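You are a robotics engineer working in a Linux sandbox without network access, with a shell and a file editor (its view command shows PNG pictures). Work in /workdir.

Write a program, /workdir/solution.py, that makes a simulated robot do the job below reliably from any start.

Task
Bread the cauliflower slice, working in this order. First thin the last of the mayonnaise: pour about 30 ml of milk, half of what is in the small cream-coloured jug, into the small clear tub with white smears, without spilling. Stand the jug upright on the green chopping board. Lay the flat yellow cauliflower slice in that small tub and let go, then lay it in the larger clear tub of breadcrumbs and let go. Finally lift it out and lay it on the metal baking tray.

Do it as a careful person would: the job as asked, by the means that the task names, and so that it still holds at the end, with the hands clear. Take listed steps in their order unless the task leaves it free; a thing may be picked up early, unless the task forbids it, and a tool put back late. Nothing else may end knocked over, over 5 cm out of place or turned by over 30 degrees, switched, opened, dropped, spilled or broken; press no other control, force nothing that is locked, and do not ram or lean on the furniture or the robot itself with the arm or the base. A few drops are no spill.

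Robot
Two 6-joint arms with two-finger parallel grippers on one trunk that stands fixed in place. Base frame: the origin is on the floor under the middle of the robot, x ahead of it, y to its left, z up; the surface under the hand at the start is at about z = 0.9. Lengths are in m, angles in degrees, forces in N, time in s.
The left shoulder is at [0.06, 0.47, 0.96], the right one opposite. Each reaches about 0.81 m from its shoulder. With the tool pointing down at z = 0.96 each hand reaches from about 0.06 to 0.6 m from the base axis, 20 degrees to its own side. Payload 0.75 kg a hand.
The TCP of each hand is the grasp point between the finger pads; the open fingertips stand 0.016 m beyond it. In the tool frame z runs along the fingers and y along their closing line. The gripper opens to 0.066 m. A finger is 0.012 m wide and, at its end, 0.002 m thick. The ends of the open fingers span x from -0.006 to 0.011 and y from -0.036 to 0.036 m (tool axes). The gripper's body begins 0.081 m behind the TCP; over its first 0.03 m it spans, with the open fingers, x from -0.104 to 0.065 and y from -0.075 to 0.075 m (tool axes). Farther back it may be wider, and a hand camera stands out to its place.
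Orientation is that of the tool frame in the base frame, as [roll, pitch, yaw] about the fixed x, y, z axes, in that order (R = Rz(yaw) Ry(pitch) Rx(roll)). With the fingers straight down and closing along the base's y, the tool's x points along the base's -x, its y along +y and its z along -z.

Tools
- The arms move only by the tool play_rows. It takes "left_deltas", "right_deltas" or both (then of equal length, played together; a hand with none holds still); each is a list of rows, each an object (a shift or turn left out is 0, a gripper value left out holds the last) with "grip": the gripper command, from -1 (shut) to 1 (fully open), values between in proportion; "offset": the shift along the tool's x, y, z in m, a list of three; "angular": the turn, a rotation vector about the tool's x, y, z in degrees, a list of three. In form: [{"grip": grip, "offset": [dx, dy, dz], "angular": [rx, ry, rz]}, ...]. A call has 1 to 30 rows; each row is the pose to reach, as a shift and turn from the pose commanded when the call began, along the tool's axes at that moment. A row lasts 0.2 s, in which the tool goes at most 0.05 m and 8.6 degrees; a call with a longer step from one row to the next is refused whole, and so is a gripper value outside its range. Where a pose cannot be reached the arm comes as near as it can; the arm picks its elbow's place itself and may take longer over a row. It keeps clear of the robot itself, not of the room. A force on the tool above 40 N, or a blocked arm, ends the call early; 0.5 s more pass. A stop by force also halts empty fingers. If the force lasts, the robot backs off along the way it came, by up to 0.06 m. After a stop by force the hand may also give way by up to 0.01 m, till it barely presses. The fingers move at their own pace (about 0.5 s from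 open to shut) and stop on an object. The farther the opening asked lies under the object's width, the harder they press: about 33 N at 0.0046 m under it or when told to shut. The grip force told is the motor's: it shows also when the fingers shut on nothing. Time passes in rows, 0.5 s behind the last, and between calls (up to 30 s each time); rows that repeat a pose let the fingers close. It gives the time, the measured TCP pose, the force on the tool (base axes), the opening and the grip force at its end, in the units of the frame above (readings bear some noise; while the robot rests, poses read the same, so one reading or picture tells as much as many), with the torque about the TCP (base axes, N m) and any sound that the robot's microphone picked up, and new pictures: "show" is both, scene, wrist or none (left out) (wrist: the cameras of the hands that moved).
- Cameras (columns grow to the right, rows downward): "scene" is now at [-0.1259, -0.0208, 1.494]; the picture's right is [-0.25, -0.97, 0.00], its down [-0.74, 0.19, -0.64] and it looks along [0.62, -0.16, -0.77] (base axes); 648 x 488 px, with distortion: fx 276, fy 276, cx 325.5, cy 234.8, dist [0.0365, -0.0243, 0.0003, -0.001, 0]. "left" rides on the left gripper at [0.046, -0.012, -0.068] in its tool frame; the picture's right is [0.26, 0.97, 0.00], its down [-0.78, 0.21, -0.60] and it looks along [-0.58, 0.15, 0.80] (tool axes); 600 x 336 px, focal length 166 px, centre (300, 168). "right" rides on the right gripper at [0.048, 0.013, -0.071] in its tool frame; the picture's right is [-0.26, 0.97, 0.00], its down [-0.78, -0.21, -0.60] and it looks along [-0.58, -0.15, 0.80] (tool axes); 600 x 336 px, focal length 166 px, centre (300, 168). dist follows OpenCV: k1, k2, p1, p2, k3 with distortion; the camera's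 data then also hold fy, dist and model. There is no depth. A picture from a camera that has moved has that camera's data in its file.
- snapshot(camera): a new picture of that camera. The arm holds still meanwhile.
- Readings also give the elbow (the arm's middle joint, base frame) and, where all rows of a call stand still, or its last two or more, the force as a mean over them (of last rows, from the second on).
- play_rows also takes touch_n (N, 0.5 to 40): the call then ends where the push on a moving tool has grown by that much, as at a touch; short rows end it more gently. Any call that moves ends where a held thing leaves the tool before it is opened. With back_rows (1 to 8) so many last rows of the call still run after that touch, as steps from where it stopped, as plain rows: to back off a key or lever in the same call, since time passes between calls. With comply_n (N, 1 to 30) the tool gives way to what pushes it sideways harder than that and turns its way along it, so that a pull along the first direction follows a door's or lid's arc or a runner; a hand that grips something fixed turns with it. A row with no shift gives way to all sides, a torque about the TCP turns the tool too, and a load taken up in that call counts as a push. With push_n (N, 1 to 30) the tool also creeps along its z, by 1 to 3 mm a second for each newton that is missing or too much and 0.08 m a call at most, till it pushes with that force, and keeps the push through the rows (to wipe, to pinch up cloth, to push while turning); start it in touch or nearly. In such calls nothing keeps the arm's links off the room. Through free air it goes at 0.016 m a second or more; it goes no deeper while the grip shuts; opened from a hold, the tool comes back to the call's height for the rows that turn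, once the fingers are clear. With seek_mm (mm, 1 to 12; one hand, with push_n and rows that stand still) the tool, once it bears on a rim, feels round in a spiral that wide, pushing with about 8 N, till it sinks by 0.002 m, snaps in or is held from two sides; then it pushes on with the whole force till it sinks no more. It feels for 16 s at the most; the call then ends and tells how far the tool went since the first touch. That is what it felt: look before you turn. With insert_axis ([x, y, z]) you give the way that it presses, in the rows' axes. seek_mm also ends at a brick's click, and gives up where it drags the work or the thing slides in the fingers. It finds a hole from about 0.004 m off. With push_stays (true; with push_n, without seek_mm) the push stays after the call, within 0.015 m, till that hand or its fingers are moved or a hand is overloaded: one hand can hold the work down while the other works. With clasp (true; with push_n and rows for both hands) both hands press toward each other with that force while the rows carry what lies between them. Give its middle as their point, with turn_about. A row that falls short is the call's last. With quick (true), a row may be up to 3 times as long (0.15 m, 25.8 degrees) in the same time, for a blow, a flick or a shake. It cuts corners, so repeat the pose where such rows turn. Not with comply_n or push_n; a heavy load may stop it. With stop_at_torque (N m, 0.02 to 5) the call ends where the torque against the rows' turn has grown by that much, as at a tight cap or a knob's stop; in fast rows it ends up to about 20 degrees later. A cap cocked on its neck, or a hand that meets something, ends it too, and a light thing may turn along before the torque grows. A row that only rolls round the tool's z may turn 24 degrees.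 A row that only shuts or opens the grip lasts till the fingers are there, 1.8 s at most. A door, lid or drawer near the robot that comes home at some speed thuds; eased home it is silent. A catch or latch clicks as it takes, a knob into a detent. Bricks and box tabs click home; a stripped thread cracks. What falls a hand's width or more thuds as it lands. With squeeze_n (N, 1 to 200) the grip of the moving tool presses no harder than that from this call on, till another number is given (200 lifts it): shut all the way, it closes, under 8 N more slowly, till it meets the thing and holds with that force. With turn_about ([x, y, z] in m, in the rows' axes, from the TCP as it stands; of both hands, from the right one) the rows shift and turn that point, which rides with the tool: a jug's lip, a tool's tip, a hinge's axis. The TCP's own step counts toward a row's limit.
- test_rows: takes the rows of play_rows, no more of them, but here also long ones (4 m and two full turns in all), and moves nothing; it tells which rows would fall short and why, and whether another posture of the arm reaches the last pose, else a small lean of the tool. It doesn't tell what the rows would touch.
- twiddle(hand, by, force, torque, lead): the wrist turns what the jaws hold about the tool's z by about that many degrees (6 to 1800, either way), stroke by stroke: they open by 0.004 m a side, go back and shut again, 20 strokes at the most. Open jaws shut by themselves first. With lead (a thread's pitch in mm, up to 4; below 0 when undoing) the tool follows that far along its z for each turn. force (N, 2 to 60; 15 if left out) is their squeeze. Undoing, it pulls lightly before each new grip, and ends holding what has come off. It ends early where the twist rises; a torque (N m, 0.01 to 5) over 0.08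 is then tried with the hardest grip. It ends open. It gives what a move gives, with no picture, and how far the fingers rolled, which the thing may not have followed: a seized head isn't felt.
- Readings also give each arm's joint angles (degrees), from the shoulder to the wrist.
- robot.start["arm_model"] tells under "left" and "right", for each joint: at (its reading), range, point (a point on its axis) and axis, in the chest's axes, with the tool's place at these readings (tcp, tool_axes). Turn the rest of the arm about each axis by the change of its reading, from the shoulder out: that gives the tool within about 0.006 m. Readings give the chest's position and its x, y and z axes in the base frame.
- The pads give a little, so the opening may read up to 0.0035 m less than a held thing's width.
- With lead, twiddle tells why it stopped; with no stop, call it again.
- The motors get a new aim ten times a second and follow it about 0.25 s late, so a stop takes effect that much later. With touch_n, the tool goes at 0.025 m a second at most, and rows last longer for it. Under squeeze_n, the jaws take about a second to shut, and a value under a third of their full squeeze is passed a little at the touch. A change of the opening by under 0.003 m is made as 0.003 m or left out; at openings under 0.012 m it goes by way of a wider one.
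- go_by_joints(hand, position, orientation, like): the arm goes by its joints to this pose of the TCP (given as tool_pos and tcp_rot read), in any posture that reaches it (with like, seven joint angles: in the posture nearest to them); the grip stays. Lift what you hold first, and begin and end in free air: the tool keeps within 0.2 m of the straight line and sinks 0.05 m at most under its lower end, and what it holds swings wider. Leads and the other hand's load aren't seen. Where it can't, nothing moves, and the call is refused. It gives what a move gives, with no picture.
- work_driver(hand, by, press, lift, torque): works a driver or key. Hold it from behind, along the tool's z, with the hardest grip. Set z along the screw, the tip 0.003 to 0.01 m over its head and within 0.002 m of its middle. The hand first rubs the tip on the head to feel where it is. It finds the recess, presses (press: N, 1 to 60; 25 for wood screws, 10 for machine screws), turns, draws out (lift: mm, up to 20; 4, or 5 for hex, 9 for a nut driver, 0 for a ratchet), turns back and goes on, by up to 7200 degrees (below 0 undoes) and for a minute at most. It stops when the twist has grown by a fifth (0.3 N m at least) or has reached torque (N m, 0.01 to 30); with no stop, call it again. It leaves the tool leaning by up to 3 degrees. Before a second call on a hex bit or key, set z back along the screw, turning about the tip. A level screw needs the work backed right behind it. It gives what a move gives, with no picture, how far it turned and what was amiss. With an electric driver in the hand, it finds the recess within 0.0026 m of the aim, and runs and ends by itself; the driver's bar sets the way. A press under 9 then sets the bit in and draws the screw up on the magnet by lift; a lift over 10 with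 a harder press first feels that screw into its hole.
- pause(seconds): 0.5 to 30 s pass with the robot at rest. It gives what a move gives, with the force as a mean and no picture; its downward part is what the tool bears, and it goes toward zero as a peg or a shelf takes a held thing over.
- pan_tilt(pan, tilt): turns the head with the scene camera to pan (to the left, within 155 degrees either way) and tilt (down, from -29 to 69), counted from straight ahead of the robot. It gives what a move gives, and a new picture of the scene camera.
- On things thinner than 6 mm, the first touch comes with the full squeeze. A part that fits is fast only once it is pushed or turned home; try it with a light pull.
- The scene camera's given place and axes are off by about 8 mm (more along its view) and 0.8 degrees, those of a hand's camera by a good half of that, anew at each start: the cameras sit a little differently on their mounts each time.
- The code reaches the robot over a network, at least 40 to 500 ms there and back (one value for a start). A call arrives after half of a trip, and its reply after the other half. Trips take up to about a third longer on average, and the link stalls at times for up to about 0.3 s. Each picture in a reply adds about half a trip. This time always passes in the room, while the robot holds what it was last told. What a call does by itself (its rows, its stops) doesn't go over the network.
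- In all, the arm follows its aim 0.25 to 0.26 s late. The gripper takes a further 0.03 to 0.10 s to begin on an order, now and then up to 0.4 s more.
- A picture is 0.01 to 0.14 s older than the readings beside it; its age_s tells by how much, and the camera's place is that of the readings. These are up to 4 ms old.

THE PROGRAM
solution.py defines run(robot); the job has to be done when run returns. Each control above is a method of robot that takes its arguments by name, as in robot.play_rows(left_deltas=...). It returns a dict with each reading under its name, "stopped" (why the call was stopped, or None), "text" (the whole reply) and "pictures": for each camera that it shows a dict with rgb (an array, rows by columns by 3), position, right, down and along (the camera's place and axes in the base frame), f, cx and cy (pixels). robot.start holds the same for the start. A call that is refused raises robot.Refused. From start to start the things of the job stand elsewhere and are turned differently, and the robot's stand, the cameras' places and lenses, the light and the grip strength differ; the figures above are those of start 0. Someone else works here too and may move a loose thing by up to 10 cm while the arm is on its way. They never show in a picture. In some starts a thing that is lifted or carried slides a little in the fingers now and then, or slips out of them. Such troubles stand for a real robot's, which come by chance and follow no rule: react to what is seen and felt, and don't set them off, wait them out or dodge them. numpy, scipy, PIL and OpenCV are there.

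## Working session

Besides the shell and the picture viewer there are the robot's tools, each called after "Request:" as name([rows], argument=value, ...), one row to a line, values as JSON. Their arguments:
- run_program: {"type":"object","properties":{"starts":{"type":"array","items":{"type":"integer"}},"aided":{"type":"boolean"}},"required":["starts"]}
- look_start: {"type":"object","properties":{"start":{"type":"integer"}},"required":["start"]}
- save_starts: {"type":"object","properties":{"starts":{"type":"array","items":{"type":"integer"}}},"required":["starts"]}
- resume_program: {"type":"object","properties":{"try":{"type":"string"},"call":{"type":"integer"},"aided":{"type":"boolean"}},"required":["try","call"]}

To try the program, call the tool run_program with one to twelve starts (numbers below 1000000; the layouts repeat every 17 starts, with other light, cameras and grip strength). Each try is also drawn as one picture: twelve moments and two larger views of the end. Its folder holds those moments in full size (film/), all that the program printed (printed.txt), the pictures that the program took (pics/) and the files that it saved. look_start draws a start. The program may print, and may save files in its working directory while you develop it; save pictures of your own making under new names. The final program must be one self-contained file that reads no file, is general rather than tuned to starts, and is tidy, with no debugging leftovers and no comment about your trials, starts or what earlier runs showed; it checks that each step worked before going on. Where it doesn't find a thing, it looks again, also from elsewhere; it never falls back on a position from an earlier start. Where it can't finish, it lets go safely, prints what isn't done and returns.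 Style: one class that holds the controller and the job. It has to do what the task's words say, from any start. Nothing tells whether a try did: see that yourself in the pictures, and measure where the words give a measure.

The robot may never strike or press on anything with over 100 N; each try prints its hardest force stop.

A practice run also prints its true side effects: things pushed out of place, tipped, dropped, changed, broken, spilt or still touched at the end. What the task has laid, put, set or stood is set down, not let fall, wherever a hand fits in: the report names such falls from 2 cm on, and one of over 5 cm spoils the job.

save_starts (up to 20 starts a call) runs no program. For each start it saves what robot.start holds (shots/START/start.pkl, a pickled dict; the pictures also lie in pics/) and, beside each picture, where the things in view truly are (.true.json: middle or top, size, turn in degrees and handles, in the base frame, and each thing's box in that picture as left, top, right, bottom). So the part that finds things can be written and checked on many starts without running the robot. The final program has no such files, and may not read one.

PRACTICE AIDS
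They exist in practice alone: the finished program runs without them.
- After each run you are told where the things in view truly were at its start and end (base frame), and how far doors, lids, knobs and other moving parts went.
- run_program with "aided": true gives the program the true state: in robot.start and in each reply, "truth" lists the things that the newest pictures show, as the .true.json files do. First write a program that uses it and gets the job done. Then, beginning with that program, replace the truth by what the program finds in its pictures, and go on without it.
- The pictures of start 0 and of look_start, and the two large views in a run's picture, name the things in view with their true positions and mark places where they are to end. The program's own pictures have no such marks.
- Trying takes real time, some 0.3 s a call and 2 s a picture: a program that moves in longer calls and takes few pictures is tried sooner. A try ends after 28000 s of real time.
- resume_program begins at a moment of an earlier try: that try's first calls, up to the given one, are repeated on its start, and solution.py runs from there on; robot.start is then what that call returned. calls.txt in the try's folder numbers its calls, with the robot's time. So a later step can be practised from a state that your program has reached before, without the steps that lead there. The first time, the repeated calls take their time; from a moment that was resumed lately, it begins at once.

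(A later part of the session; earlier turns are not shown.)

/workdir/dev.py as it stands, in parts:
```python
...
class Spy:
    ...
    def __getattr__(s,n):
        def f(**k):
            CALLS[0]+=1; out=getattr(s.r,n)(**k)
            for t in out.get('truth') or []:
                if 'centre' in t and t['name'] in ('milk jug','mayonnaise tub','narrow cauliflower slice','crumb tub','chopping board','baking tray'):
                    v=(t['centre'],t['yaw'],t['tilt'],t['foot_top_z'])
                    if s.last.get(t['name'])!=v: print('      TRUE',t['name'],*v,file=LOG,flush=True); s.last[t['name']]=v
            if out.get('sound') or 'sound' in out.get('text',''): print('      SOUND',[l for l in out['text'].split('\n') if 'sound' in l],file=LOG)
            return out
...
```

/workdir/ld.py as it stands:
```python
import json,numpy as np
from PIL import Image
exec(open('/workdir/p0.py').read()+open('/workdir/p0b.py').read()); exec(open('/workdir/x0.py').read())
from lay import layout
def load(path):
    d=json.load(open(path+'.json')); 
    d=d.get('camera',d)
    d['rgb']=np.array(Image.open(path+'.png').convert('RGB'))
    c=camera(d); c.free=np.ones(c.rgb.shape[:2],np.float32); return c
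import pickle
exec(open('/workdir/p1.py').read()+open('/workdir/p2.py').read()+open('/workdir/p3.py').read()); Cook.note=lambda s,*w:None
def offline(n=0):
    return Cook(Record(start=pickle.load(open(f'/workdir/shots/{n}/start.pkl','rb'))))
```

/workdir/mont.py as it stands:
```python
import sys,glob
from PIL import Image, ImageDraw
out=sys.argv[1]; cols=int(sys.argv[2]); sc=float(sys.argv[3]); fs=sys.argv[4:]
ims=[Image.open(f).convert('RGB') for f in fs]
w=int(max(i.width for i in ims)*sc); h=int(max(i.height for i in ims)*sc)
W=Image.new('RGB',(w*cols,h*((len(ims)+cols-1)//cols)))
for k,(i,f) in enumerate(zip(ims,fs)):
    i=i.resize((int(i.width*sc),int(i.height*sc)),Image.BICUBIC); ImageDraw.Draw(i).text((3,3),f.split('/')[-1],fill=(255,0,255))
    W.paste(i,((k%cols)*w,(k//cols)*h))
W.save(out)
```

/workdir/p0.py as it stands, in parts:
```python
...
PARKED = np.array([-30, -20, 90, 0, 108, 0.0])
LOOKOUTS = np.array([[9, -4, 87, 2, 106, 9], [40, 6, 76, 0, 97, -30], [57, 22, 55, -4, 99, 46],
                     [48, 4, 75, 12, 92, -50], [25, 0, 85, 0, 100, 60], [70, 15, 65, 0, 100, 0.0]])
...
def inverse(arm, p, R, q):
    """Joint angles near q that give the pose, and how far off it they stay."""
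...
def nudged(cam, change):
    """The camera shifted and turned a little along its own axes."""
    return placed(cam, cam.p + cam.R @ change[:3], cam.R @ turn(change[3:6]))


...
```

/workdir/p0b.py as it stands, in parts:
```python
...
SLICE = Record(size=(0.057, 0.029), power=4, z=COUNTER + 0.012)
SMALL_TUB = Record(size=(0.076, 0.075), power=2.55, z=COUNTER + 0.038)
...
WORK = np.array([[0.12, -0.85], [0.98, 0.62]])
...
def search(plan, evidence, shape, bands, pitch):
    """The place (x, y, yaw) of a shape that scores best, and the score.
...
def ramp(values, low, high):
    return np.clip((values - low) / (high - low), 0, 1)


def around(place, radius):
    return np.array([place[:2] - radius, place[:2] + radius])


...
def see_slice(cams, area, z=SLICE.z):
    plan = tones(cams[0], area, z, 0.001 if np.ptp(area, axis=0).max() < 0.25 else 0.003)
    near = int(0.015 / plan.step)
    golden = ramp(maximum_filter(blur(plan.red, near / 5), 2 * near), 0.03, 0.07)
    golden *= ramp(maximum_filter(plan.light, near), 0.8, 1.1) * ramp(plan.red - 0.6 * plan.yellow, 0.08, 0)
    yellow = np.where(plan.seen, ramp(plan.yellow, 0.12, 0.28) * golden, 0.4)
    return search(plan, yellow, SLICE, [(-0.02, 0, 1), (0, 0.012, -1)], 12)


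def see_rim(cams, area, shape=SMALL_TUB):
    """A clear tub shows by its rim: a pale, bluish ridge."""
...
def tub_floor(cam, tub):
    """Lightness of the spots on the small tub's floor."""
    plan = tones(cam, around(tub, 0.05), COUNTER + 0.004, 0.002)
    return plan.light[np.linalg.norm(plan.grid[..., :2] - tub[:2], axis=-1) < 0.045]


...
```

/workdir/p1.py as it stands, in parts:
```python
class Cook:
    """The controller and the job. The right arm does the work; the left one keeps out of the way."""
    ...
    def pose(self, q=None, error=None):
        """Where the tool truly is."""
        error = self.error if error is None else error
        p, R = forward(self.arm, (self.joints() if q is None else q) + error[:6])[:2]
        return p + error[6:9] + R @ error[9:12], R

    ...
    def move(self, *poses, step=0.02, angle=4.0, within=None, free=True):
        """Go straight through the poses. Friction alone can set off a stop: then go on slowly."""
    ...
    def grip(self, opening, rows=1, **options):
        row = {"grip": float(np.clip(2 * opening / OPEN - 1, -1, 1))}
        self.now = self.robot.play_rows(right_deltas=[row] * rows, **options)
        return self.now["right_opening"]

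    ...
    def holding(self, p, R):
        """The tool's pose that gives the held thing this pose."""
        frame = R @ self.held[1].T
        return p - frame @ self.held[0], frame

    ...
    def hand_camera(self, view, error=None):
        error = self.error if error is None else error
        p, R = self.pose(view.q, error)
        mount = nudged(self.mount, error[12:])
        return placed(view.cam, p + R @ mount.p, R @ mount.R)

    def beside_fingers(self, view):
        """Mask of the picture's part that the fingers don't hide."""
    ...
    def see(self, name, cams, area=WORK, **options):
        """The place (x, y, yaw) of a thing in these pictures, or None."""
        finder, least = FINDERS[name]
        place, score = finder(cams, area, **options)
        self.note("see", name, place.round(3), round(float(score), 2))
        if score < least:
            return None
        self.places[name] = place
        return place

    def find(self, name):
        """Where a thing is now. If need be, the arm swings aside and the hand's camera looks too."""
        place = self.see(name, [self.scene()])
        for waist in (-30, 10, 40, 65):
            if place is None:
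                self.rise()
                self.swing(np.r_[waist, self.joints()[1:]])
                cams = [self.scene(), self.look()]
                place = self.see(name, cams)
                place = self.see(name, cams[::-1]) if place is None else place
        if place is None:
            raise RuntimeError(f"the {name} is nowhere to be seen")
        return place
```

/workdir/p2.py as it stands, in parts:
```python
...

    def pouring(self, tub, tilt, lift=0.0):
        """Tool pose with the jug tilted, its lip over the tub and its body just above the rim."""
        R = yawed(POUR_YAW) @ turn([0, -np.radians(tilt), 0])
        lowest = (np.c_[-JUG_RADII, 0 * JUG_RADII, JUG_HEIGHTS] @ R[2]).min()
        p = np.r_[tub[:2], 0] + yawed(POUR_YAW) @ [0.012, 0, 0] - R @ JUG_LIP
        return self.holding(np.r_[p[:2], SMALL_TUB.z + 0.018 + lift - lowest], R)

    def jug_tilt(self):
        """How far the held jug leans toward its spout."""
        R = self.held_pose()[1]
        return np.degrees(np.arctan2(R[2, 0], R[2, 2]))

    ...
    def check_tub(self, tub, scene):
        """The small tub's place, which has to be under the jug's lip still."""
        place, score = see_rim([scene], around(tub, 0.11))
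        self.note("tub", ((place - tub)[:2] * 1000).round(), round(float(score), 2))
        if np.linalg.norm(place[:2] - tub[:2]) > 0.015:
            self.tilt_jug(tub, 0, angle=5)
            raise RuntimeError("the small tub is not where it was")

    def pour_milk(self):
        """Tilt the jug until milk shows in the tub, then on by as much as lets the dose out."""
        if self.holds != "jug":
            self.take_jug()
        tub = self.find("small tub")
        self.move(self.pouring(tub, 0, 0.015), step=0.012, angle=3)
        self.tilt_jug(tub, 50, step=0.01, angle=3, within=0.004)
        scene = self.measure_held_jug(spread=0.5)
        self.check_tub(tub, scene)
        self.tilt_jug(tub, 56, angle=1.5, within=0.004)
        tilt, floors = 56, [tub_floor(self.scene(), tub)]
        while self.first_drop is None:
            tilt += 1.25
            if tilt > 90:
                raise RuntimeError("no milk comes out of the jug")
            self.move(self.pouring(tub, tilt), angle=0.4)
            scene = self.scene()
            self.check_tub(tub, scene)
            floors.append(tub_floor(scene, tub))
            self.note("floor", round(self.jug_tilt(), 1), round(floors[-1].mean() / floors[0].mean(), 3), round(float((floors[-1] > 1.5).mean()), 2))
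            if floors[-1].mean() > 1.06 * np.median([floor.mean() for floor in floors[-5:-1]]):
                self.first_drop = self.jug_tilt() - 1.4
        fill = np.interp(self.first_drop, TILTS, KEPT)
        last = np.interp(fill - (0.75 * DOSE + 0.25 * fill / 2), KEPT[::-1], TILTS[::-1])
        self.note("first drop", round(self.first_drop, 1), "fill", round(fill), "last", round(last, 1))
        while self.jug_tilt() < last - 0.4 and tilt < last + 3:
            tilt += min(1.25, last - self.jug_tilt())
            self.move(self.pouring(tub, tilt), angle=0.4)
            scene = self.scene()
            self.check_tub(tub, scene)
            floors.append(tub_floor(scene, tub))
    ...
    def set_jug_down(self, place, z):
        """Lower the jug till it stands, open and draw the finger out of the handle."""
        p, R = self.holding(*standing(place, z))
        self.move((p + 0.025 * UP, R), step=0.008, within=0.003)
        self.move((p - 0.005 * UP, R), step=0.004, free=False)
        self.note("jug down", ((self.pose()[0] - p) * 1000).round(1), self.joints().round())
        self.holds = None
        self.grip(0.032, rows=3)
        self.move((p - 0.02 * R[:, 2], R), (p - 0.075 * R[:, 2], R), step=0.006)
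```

```bash
cd /workdir && cut -c1-170 runs/018_start38/log.txt
```

```text
0.0 ==== STEP 0
   calls 0
      TRUE milk jug [0.518, -0.04, 0.95] 0.0 0 [0.9, 1.0]
      TRUE mayonnaise tub [0.42, -0.17, 0.92] -90.0 0 [0.9, 0.94]
      TRUE narrow cauliflower slice [0.356, 0.004, 0.908] 146.0 0 [0.9, 0.916]
      TRUE crumb tub [0.343, -0.407, 0.926] 80.0 0 [0.9, 0.952]
      TRUE baking tray [0.67, -0.25, 0.909] -90.0 0 [0.9, 0.918]
      TRUE chopping board [0.401, 0.266, 0.903] 33.0 0 [0.9, 0.907]
6.6 calib 1 53 1 [ 3.   0.1 -0.4 -5.4  1.  -0.8] [ 0.1  0.3  0.2 -0.   0.1 -0.2 -2.  -0.5  0.2] [2.4 1.5 0.7] 0.47
6.6 calib 1 54 1 [ 2.6  0.3 -0.6 -5.5  0.4 -1.1] [ 0.3  0.1  0.2 -0.1  0.  -0.2 -1.9 -0.2  0.2] [1.3 3.2 0.7] 0.42
13.9 calib 2 58 2 [ 2.5 -0.8  0.9 -5.3 -0.2 -1.2] [ 0.3  0.6  0.2 -0.5 -1.1 -0.  -1.9 -0.1  0.3] [5.9 4.2 1.9] 0.54
18.3 calib 3 78 3 [ 2.1 -0.1 -0.4 -5.3 -0.1 -1.8] [ 0.1  0.7 -0.2 -0.5  0.5  1.9 -1.9  0.4  0.1] [5.8 2.7 2.7] 0.49
18.3 ==== STEP 1
   calls 9
22.2 see jug [  0.846   0.582 186.939] 0.58
27.3 see jug [  0.503  -0.04  184.96 ] 0.88
36.7 calib 4 42 4 [ 1.7  0.3 -0.5 -5.2 -0.2 -2.2] [-0.   0.8 -1.4  0.2  0.8 -1.7 -1.8  0.2  0.2] [6.9 1.3 3.1] 0.51
36.7 see jug [ 0.501 -0.04   0.341] 0.8
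45.2 jug [ 0.5    -0.0421  0.0737  0.0023] 0.72
47.4 jug [ 0.4998 -0.0419  1.9327  0.0024] 0.73
53.1 settled 4 [ 1.4 -0.  -0.1]
60.6 settled 5 [ 1.3 -1.6 -2.2]
      TRUE milk jug [0.519, -0.04, 0.95] -1.0 0 [0.9, 1.0]
62.3 grip 0.0112
      TRUE milk jug [0.523, -0.045, 1.009] -1.0 20 [0.94, 1.078]
65.3 held [-0.5  1.1 -0.7] [-15.7  -6.7  -2.1] 0.77
      TRUE milk jug [0.523, -0.045, 1.009] -1.0 20 [0.941, 1.078]
65.3 see small tub [ 0.422 -0.173 92.212] 0.7
      TRUE milk jug [0.486, -0.189, 1.01] -18.0 3 [0.957, 1.064]
      TRUE milk jug [0.508, -0.197, 1.019] -18.0 51 [0.942, 1.095]
75.4 settled 0 [-0.1 -0.8 -2.1]
      TRUE milk jug [0.508, -0.197, 1.018] -18.0 52 [0.942, 1.095]
      TRUE milk jug [0.508, -0.197, 1.019] -18.0 52 [0.942, 1.095]
75.4 held [ 0.2 -0.7 -0. ] [-0.1 -1.6 -0.1] 0.78
75.4 tub [ 0. -0.] 0.7
      TRUE milk jug [0.504, -0.196, 1.016] -18.0 56 [0.94, 1.093]
77.9 settled 0 [-0.6 -0.9 -3.8]
      TRUE milk jug [0.504, -0.196, 1.017] -18.0 56 [0.941, 1.093]
      TRUE milk jug [0.504, -0.195, 1.016] -18.0 57 [0.94, 1.092]
      TRUE milk jug [0.504, -0.195, 1.017] -18.0 57 [0.941, 1.093]
79.7 tub [-0. -0.] 0.69
79.7 floor 57.5 0.999 0.07
      TRUE milk jug [0.504, -0.196, 1.016] -18.0 58 [0.941, 1.092]
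81.8 tub [-0.  0.] 0.7
81.8 floor 58.6 1.002 0.08
      TRUE milk jug [0.502, -0.194, 1.016] -19.0 59 [0.94, 1.091]
84.0 tub [-0. -0.] 0.68
84.0 floor 60.0 0.999 0.08
      TRUE milk jug [0.502, -0.195, 1.015] -19.0 61 [0.94, 1.09]
86.1 tub [-0. -0.] 0.67
86.1 floor 61.3 1.0 0.07
      TRUE milk jug [0.502, -0.195, 1.014] -19.0 62 [0.939, 1.089]
      TRUE milk jug [0.502, -0.194, 1.014] -19.0 62 [0.94, 1.089]
88.3 tub [ 0. -0.] 0.68
88.3 floor 62.3 0.999 0.08
      TRUE milk jug [0.501, -0.195, 1.015] -19.0 63 [0.941, 1.089]
90.4 tub [ 0. -0.] 0.68
90.4 floor 63.7 0.998 0.07
      TRUE milk jug [0.5, -0.195, 1.013] -18.0 64 [0.939, 1.087]
92.5 tub [-0.  0.] 0.7
92.5 floor 65.0 0.999 0.08
      TRUE milk jug [0.499, -0.195, 1.013] -19.0 65 [0.94, 1.087]
94.6 tub [-1. -0.] 0.68
94.6 floor 65.9 0.999 0.08
      TRUE milk jug [0.499, -0.195, 1.012] -19.0 67 [0.939, 1.085]
97.0 tub [-0. -0.] 0.65
97.0 floor 67.3 0.999 0.07
      TRUE milk jug [0.498, -0.194, 1.011] -19.0 68 [0.938, 1.084]
99.1 tub [-0.  0.] 0.66
99.1 floor 68.4 0.998 0.08
      TRUE milk jug [0.497, -0.194, 1.012] -20.0 69 [0.939, 1.084]
101.5 tub [-0. -0.] 0.63
101.5 floor 69.9 1.0 0.08
      TRUE milk jug [0.498, -0.194, 1.011] -20.0 70 [0.939, 1.082]
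      TRUE milk jug [0.497, -0.194, 1.011] -20.0 70 [0.939, 1.082]
103.6 tub [-0.  0.] 0.64
103.6 floor 71.0 1.032 0.15
      TRUE milk jug [0.496, -0.192, 1.012] -21.0 72 [0.94, 1.083]
      TRUE milk jug [0.495, -0.192, 1.012] -21.0 72 [0.94, 1.083]
106.0 tub [-0. -0.] 0.64
106.0 floor 72.3 1.095 0.09
106.0 first drop 70.9 fill 56 last 80.6
      TRUE milk jug [0.496, -0.193, 1.01] -21.0 73 [0.939, 1.08]
108.2 tub [-0. -0.] 0.63
108.2 floor 73.5 1.083 0.1
      TRUE milk jug [0.494, -0.193, 1.011] -21.0 74 [0.941, 1.081]
110.3 tub [-0. -0.] 0.62
110.3 floor 74.6 1.047 0.09
      TRUE milk jug [0.494, -0.192, 1.011] -22.0 75 [0.941, 1.08]
      TRUE milk jug [0.494, -0.192, 1.011] -22.0 75 [0.942, 1.08]
112.4 tub [-1. -0.] 0.59
112.4 floor 76.1 1.193 0.47
      TRUE milk jug [0.492, -0.193, 1.01] -22.0 76 [0.941, 1.078]
114.6 tub [-1. -0.] 0.57
114.6 floor 77.1 1.373 0.8
      TRUE milk jug [0.491, -0.192, 1.01] -22.0 78 [0.942, 1.077]
      TRUE milk jug [0.491, -0.191, 1.011] -23.0 78 [0.943, 1.078]
116.9 tub [-0. -0.] 0.57
116.9 floor 78.4 1.55 0.97
      TRUE milk jug [0.491, -0.191, 1.011] -24.0 79 [0.944, 1.078]
119.3 tub [-1. -0.] 0.55
119.3 floor 79.5 1.582 1.0
      TRUE milk jug [0.49, -0.192, 1.011] -25.0 80 [0.945, 1.077]
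121.5 tub [-0. -1.] 0.56
121.5 floor 81.0 1.572 1.0
      TRUE milk jug [0.489, -0.192, 1.011] -25.0 80 [0.945, 1.077]
125.7 end tilt 80.9
      TRUE milk jug [0.504, -0.195, 1.014] -18.0 54 [0.938, 1.09]
      TRUE milk jug [0.505, -0.195, 1.014] -18.0 54 [0.938, 1.09]
      TRUE milk jug [0.486, -0.191, 0.997] -18.0 2 [0.945, 1.049]
134.9 ==== STEP 2
   calls 92
134.9 see slice [  0.354   0.004 147.928] 0.79
134.9 see board [ 0.399  0.266 33.204] 0.89
134.9 stand [  0.352   0.211 -13.196] 0.08
      TRUE milk jug [0.36, 0.178, 1.009] -16.0 2 [0.957, 1.06]
      TRUE milk jug [0.36, 0.178, 1.008] -16.0 2 [0.957, 1.06]
147.1 held [-1.1 -0.6  2.6] [-1.  -1.2 -0.8] 0.7
147.1 see board [ 0.399  0.266 33.575] 0.65
      TRUE milk jug [0.373, 0.206, 0.977] -15.0 1 [0.926, 1.028]
150.2 settled 0 [ 2.3 -1.3 -1.2]
      TRUE milk jug [0.371, 0.206, 0.957] -14.0 2 [0.905, 1.01]
152.6 jug down [ 1.  -0.3  2.5] [ 54.  57.  48. -70. -24.  72.]
      TRUE milk jug [0.369, 0.206, 0.957] -14.0 0 [0.907, 1.007]
      TRUE milk jug [0.37, 0.206, 0.957] -18.0 0 [0.907, 1.007]
162.0 see board [ 0.399  0.265 33.233] 0.75
162.0 stood [  0.354   0.212 -18.736] 0.8
162.0 ==== STEP 3
   calls 103
168.1 see slice [  0.354   0.005 148.101] 0.79
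173.7 calib 5 52 4 [ 1.8 -0.3  0.  -5.2 -0.2 -2. ] [-0.   0.9 -7.1  0.   0.2 -4.7 -1.9  0.2  0.2] [9.6 2.8 5.3] 0.52
173.7 see slice [  0.354   0.001 146.874] 0.87
178.4 settled 1 [ 0.2  0.9 -0.5]
180.3 pinch [ 0.1 -0.1 -1.4] [ 57.  46.  46.   5.  89. -87.]
      TRUE narrow cauliflower slice [0.355, 0.003, 0.908] 145.0 0 [0.9, 0.916]
183.2 grip 0.0569 4.4
      TRUE narrow cauliflower slice [0.354, 0.002, 0.937] 145.0 0 [0.928, 0.945]
      TRUE narrow cauliflower slice [0.341, -0.022, 0.991] 145.0 0 [0.983, 0.999]
187.5 see small tub [ 0.418 -0.175 -3.959] 0.54
      TRUE narrow cauliflower slice [0.402, -0.186, 0.986] 40.0 1 [0.978, 0.995]
      TRUE narrow cauliflower slice [0.403, -0.187, 0.986] 40.0 1 [0.978, 0.995]
193.7 held slice [1.9 0. ] -0.8 0.69
193.7 see small tub [ 0.419 -0.175 92.912] 0.42
193.7 see small tub [ 0.419 -0.176 91.051] 0.34
      TRUE narrow cauliflower slice [0.403, -0.187, 1.062] 40.0 0 [1.054, 1.07]
      TRUE narrow cauliflower slice [0.452, -0.675, 1.053] -28.0 2 [1.043, 1.063]
      TRUE narrow cauliflower slice [0.452, -0.676, 1.053] -28.0 2 [1.043, 1.063]
199.6 see small tub [ 0.419 -0.175 -1.032] 0.63
      TRUE narrow cauliflower slice [0.404, -0.186, 0.989] 42.0 0 [0.981, 0.997]
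      TRUE narrow cauliflower slice [0.404, -0.185, 0.989] 42.0 0 [0.981, 0.997]
      TRUE narrow cauliflower slice [0.404, -0.185, 0.989] 43.0 0 [0.981, 0.997]
206.9 held slice [ 0.1 -0.1] 0.1 0.71
206.9 see small tub [ 0.419 -0.175 91.335] 0.45
      TRUE narrow cauliflower slice [0.417, -0.174, 0.958] 45.0 0 [0.95, 0.966]
209.4 settled 0 [-0.8  0.1  1. ]
      TRUE mayonnaise tub [0.417, -0.172, 0.92] -92.0 0 [0.9, 0.94]
      TRUE narrow cauliflower slice [0.417, -0.174, 0.912] 44.0 0 [0.904, 0.921]
212.1 lay [-0.4  0.1 -0.5] [38. 25. 82.  5. 74. -6.]
      TRUE mayonnaise tub [0.419, -0.174, 0.92] -92.0 0 [0.9, 0.94]
      TRUE narrow cauliflower slice [0.42, -0.175, 0.913] 45.0 1 [0.904, 0.922]
      TRUE narrow cauliflower slice [0.42, -0.176, 0.913] 46.0 0 [0.904, 0.921]
217.6 see slice [ 0.42  -0.177 46.475] 0.88
217.6 see small tub [ 0.418 -0.177 89.147] 0.63
217.6 ==== STEP 4
   calls 135
219.4 see slice [ 0.423 -0.176 48.183] 0.77
220.8 calib 6 51 4 [ 1.8 -0.3  0.  -5.2 -0.1 -2. ] [-0.   0.9 -6.9  0.3  0.1 -4.6 -2.   0.2  0.2] [9.9 2.7 5.6] 0.54
220.8 see slice [ 0.42  -0.178 46.594] 0.88
224.0 settled 0 [-1.1 -0.6 -1.2]
225.9 pinch [ 0.9 -0.8  0.8] [37. 25. 82.  5. 74. -6.]
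      TRUE narrow cauliflower slice [0.421, -0.176, 0.913] 46.0 1 [0.904, 0.921]
228.8 grip 0.0572 3.3
      TRUE narrow cauliflower slice [0.422, -0.174, 0.946] 46.0 1 [0.937, 0.955]
      TRUE narrow cauliflower slice [0.398, -0.193, 0.999] 46.0 1 [0.99, 1.008]
      TRUE narrow cauliflower slice [0.397, -0.194, 0.999] 46.0 1 [0.99, 1.008]
232.8 see crumb tub [ 0.342 -0.409 80.273] 1.1
      TRUE narrow cauliflower slice [0.323, -0.41, 0.989] 34.0 0 [0.981, 0.997]
      TRUE narrow cauliflower slice [0.322, -0.41, 0.989] 34.0 0 [0.981, 0.997]
237.4 held slice [ 0.9 -0.7] 1.0 0.7
237.4 see crumb tub [ 0.342 -0.409 79.759] 0.82
      TRUE narrow cauliflower slice [0.341, -0.408, 0.958] 33.0 1 [0.949, 0.967]
240.1 settled 0 [-0.4 -1.6 -0.4]
      TRUE narrow cauliflower slice [0.342, -0.406, 0.912] 32.0 0 [0.904, 0.92]
242.9 lay [ 0.6  0.8 -1.4] [ 10.  -6. 124.   5.  62. -20.]
      TRUE narrow cauliflower slice [0.342, -0.406, 0.913] 33.0 1 [0.904, 0.922]
      TRUE crumb tub [0.342, -0.405, 0.926] 80.0 0 [0.9, 0.952]
      TRUE narrow cauliflower slice [0.341, -0.406, 0.913] 33.0 1 [0.904, 0.922]
248.4 see slice [ 0.339 -0.407 33.931] 0.57
248.4 see crumb tub [ 0.341 -0.407 78.546] 0.84
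248.4 ==== STEP 5
   calls 155
250.8 see slice [ 0.339 -0.404 36.736] 0.6
253.0 calib 7 60 4 [ 1.7  0.1 -0.4 -5.2 -0.2 -2.2] [-0.   0.9 -2.3  0.3  0.1 -1.8 -1.9  0.3  0.2] [8.6 1.8 3.9] 0.54
253.0 see slice [ 0.342 -0.407 33.123] 0.61
259.0 settled 2 [-0.   0.2 -0.5]
      TRUE narrow cauliflower slice [0.342, -0.406, 0.913] 33.0 1 [0.904, 0.922]
260.9 pinch [-0.7 -0.4  0.9] [  5. -17. 138.  18.  43. -33.]
      TRUE narrow cauliflower slice [0.341, -0.403, 0.913] 33.0 1 [0.904, 0.921]
264.0 grip 0.0583 5.1
      TRUE narrow cauliflower slice [0.342, -0.404, 0.943] 33.0 1 [0.934, 0.952]
      TRUE narrow cauliflower slice [0.311, -0.409, 0.998] 33.0 1 [0.989, 1.006]
      TRUE narrow cauliflower slice [0.311, -0.409, 0.998] 33.0 1 [0.989, 1.007]
267.8 see tray [ 0.669 -0.255 90.914] 0.81
      TRUE narrow cauliflower slice [0.615, -0.353, 0.984] 12.0 1 [0.975, 0.993]
272.4 held slice [ 1.5 -1.1] 2.5 0.62
272.4 see tray [ 0.669 -0.258 90.403] 0.76
      TRUE narrow cauliflower slice [0.633, -0.35, 0.955] 9.0 1 [0.946, 0.964]
      TRUE narrow cauliflower slice [0.637, -0.349, 0.961] 9.0 0 [0.953, 0.969]
      TRUE narrow cauliflower slice [0.633, -0.35, 0.956] 9.0 1 [0.946, 0.965]
276.6 settled 2 [-0.3 -0.1 -1.6]
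      TRUE narrow cauliflower slice [0.636, -0.349, 0.912] 5.0 1 [0.904, 0.921]
279.8 lay [ 1.6  1.1 -0.1] [10. 36. 66.  4. 59.  6.]
      TRUE narrow cauliflower slice [0.636, -0.348, 0.912] 5.0 0 [0.904, 0.92]
      TRUE baking tray [0.67, -0.249, 0.909] -90.0 0 [0.9, 0.918]
285.3 see slice [ 0.638 -0.351  4.358] 0.66
285.3 see tray [ 0.668 -0.257 90.357] 0.74
```

View /workdir/runs/018_start38/film.png

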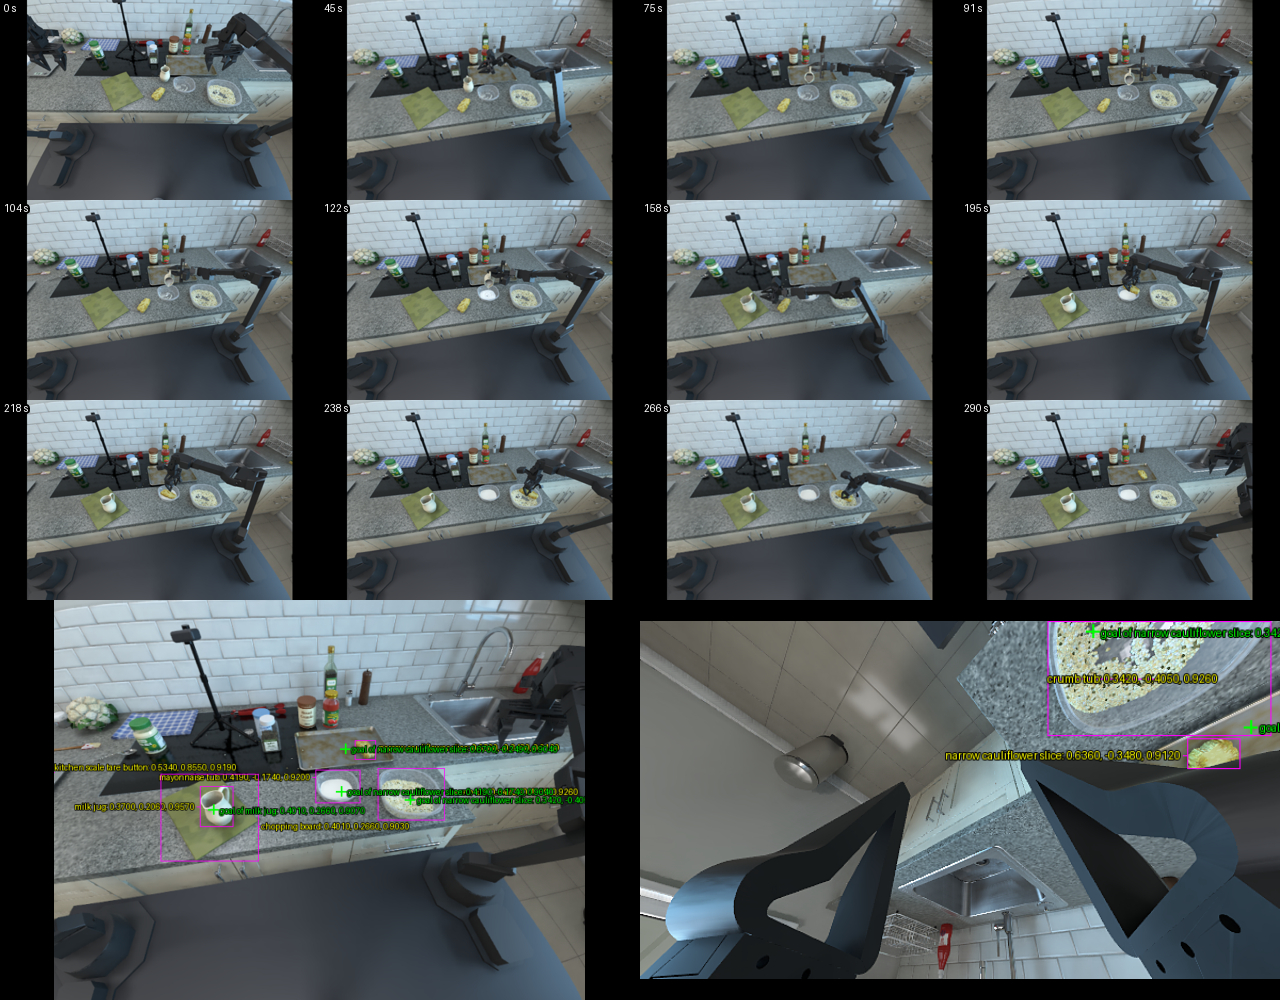

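```bash
cd /workdir && ls -l --time-style=+%T runs/018_start38/pics/*.png | awk '{print $6,$7}' | sed 's#runs/018_start38/pics/##' | awk 'NR%4==0' | tr '\n' ' '; ls -l --time-style=+%T runs/018_start38/ | awk '{print $6,$7}' | tr '\n' ' '; ls runs/018_start38/pics/*right.png | tail -12 | tr '\n' ' '; python mont.py v/m.png 3 1.0 $(ls runs/018_start38/pics/*right.png | tail -12 | sed -n '1p;2p;4p;5p;7p;8p;9p;10p;11p')
```

```text
00:00:00 003_scene.png 00:00:00 013_scene.png 00:00:00 022_scene.png 00:00:00 047_scene.png 00:00:00 055_scene.png 00:00:00 063_scene.png 00:00:00 071_scene.png 00:00:00 079_scene.png 00:00:00 087_scene.png 00:00:00 095_scene.png 00:00:00 106_scene.png 00:00:00 130_scene.png 00:00:00 137_scene.png 00:00:00 147_scene.png 00:00:00 159_scene.png 00:00:00 169_right.png 00:00:00 184_scene.png   00:00:00 calls.txt 08:42:20 film 00:00:00 film.png 08:40:25 log.txt 08:40:25 pics 08:31:15 printed.txt 08:26:39 solution.py 08:26:40 state0.pkl 08:27:16 state1.pkl 08:33:45 state2.pkl 08:34:43 state3.pkl 08:36:35 state4.pkl 08:38:32 state5.pkl runs/018_start38/pics/105_right.png runs/018_start38/pics/121_right.png runs/018_start38/pics/133_right.png runs/018_start38/pics/138_right.png runs/018_start38/pics/141_right.png runs/018_start38/pics/148_right.png runs/018_start38/pics/152_right.png runs/018_start38/pics/162_right.png runs/018_start38/pics/169_right.png runs/018_start38/pics/173_right.png runs/018_start38/pics/185_right.png runs/018_start38/pics/194_right.png 
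```

View /workdir/v/m.png

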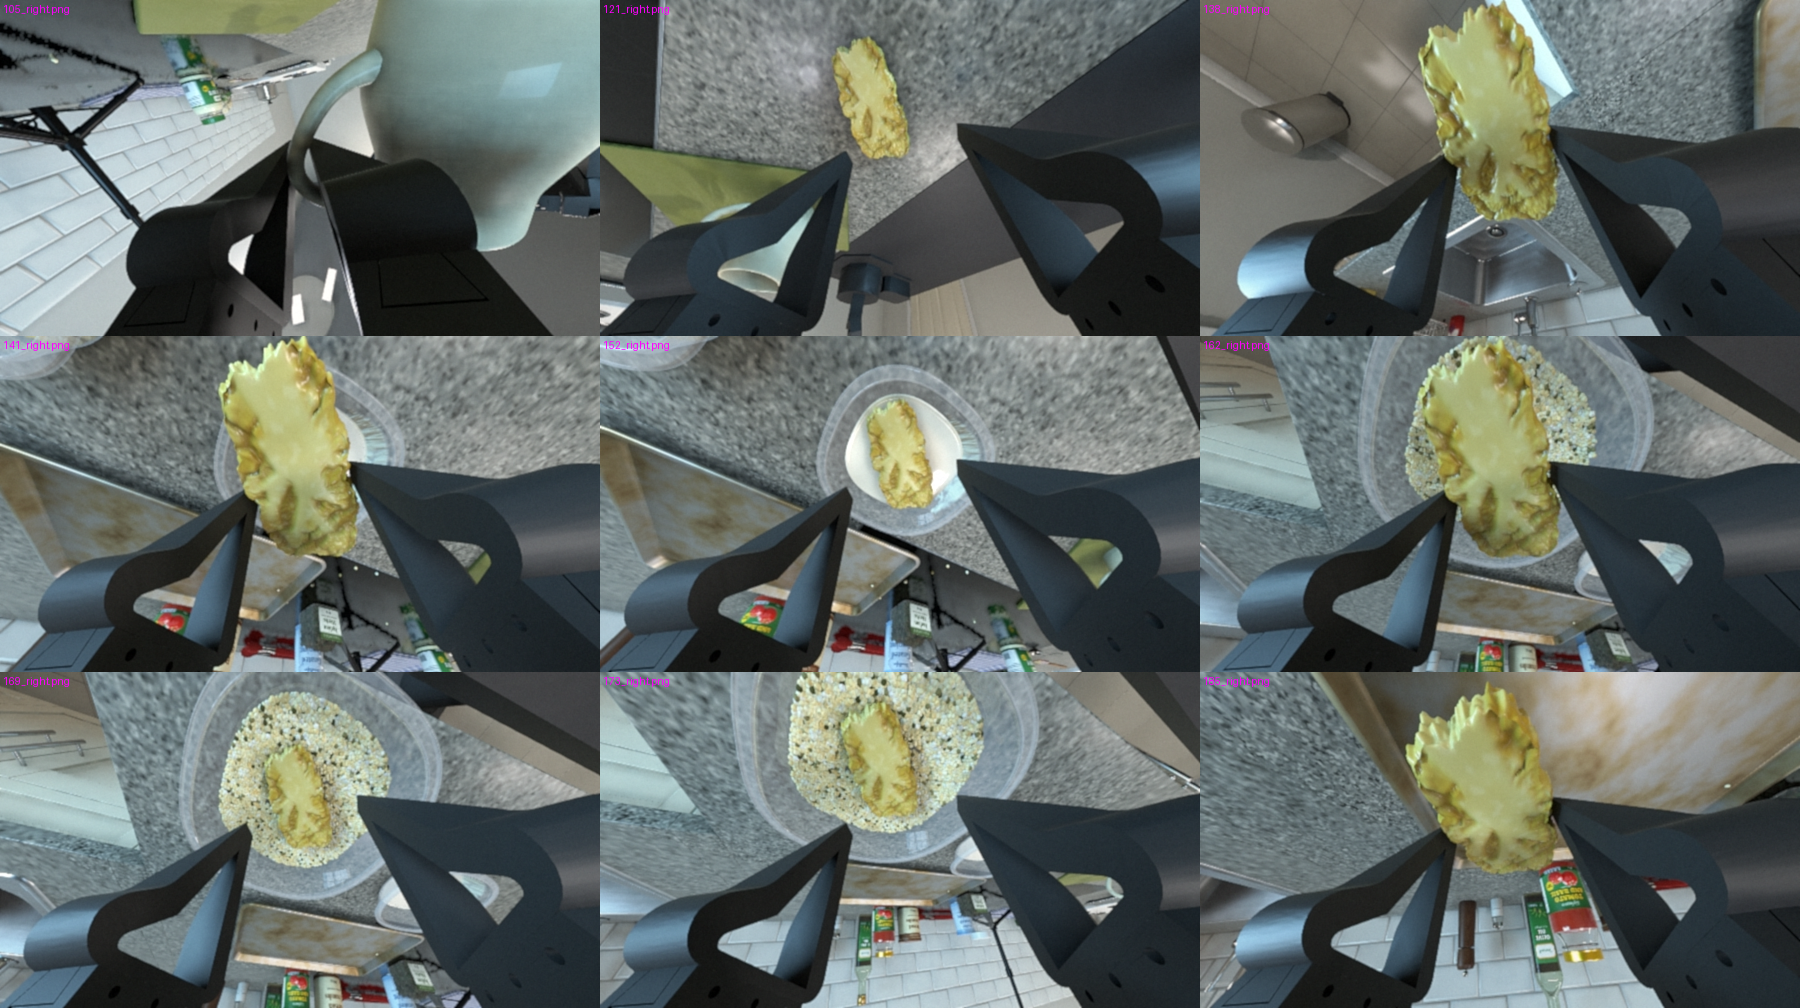

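```bash
cd /workdir && python - <<'E'
def sub(f,a,b,n=1):
    s=open(f).read(); assert s.count(a)>=1,(f,a); open(f,'w').write(s.replace(a,b) if n==0 else s.replace(a,b,n))
sub('p0b.py','''    yellow = np.where(plan.seen, ramp(plan.yellow, 0.12, 0.28) * golden, 0.4)
    return search(plan, yellow, SLICE, [(-0.02, 0, 1), (0, 0.012, -1)], 12)
''','''    return max((search(plan, np.where(plan.seen, ramp(plan.yellow, least, least + 0.14) * golden, 0.4), SLICE,
                       [(-0.02, 0, 1), (0, 0.012, -1)], 12) for least in (0.13, 0.23)), key=lambda fit: fit[1])
''')
sub('p0.py','''LOOKOUTS = np.array([[9, -4, 87, 2, 106, 9], [40, 6, 76, 0, 97, -30], [57, 22, 55, -4, 99, 46],''','''LOOKOUTS = np.array([[57, 22, 55, -4, 99, 46], [40, 6, 76, 0, 97, -30], [9, -4, 87, 2, 106, 9],''')
sub('p1.py','''        if score < least:
            return None
''','''        unmoved = name in self.places and np.linalg.norm(place[:2] - self.places[name][:2]) < 0.015
        if score < least * (0.7 if unmoved and name != "jug" else 1):
            return None
''')
sub('p1.py','for waist in (-30, 10, 40, 65):','for waist in (10, 65, 35, 0 if self.holds else -25):')
sub('p2.py','''    def pouring(self, tub, tilt, lift=0.0):''','''    def pouring(self, tub, tilt):''')
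sub('p2.py','''        return self.holding(np.r_[p[:2], SMALL_TUB.z + 0.018 + lift - lowest], R)''','''        return self.holding(np.r_[p[:2], SMALL_TUB.z + np.interp(tilt, (0, 50), (0.042, 0.022)) - lowest], R)''')
sub('p2.py','self.pouring(tub, 0, 0.015)','self.pouring(tub, 0)')
sub('p2.py','''        place, score = see_rim([scene], around(tub, 0.11))''','''        place, score = see_rim([scene], around(tub, 0.19))''')
sub('p2.py','''        if np.linalg.norm(place[:2] - tub[:2]) > 0.015:''','''        if np.linalg.norm(place[:2] - tub[:2]) > 0.015 and score > 0.38:''')
sub('p2.py','''            if floors[-1].mean() > 1.06 * np.median([floor.mean() for floor in floors[-5:-1]]):
                self.first_drop = self.jug_tilt() - 1.4
''','''            tilts.append(self.jug_tilt())
            rise = np.mean(floors, axis=1) / np.median(np.mean(floors[-6:-1], axis=1))
            if rise[-1] > 1.04:
                self.first_drop = tilts[-2] - 0.5 if rise[-2] > 1.012 else tilts[-1] - 1.0
''')
sub('p2.py','''        tilt, floors = 56, [tub_floor(self.scene(), tub)]''','''        tilt, tilts, floors = 56, [self.jug_tilt()], [tub_floor(self.scene(), tub)]''')
sub('p2.py','''        self.grip(0.032, rows=3)
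        self.move((p - 0.02 * R[:, 2], R), (p - 0.075 * R[:, 2], R), step=0.006)''','''        p = self.pose()[0]
        self.grip(0.032, rows=3)
        self.move((p - 0.02 * R[:, 2], R), (p - 0.075 * R[:, 2], R), step=0.006)''')
sub('p2.py','round(float((floors[-1] > 1.5).mean()), 2))','round(float((floors[-1] > 1.5).mean()), 2), round(float(np.median(floors[-1])), 2))',0)
sub('dev.py',"if s.last.get(t['name'])!=v: print","o=s.last.get(t['name'])\n                    if o is None or np.abs(np.subtract(o[0],v[0])).max()>0.0025 or abs(o[1]-v[1])>2 or o[2]!=v[2]: print")
E
cat > t21.py <<'E'
from ld import *
import glob
st=pickle.load(open('runs/018_start38/state5.pkl','rb')); c=Cook.__new__(Cook); vars(c).update(st)
def wrist(run,k,seed,opening=.066):
    cam=load(f'{run}/pics/{k:03d}_right'); R=cam.R@c.mount.R.T; p=cam.p-R@c.mount.p
    v=Record(cam=cam,q=inverse(c.arm,p,R,seed)[0],opening=opening); w=c.hand_camera(v); w.free,w.grey=c.beside_fingers(v),c.hand_grey; return w
def scene(run,k):
    s=nudged(load(f'{run}/pics/{k:03d}_scene'),c.scene_error); s.grey=c.map.grey; return s
run='runs/018_start38'
for k,seed in ((169,[10,-6,124,5,62,-20]),(173,[5,-17,138,18,43,-33]),(194,[10,36,66,4,59,6])):
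    w=wrist(run,k,seed); xy=np.array([.34,-.407]) if k<190 else np.array([.636,-.35])
    print(k,see_slice([w],around(xy,.12),.918))
print(see_slice([scene(run,170 if glob.glob(run+'/pics/170_scene.png') else 171)],WORK))
for k in (133,141):
    w=wrist(run,k,[38,25,82,5,74,-6],.057); s=scene(run,k-1)
    for cams in ([s],[w],[s,w]): print(k,see_rim(cams,around(np.array([.42,-.17]),.24)))
E
python t21.py; ls runs/018_start38/pics/*png | tail -28 | sed 's#.*/##' | tr '\n' ' '
```

```text
169 (array([ 0.34016834, -0.40815211, 33.74982209]), np.float32(0.8342755))
173 (array([ 0.33759375, -0.40905754, 33.01346415]), np.float32(0.82731295))
194 (array([ 0.63350415, -0.34999649,  5.34625262]), np.float32(0.79218405))
(array([ 0.3419807 , -0.40680458, 35.96735466]), np.float32(0.6995231))
133 (array([ 0.41954963, -0.17577202, 91.64316441]), np.float32(0.34023583))
133 (array([  0.48382338,  -0.30828841, 155.72737494]), np.float32(0.1737404))
133 (array([ 0.41925777, -0.1753764 , 93.96381247]), np.float32(0.41433257))
141 (array([ 0.41945226, -0.17539467, 90.89674681]), np.float32(0.3574742))
141 (array([ 0.48938494, -0.30253732, 79.98951411]), np.float32(0.16804293))
141 (array([ 0.41896534, -0.17484653, 90.59877539]), np.float32(0.44014353))
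106_scene.png 114_scene.png 118_scene.png 121_right.png 130_scene.png 132_scene.png 133_right.png 134_scene.png 137_scene.png 138_right.png 140_scene.png 141_right.png 147_scene.png 148_right.png 150_scene.png 152_right.png 159_scene.png 161_scene.png 162_right.png 168_scene.png 169_right.png 171_scene.png 173_right.png 182_scene.png 184_scene.png 185_right.png 193_scene.png 194_right.png 
```

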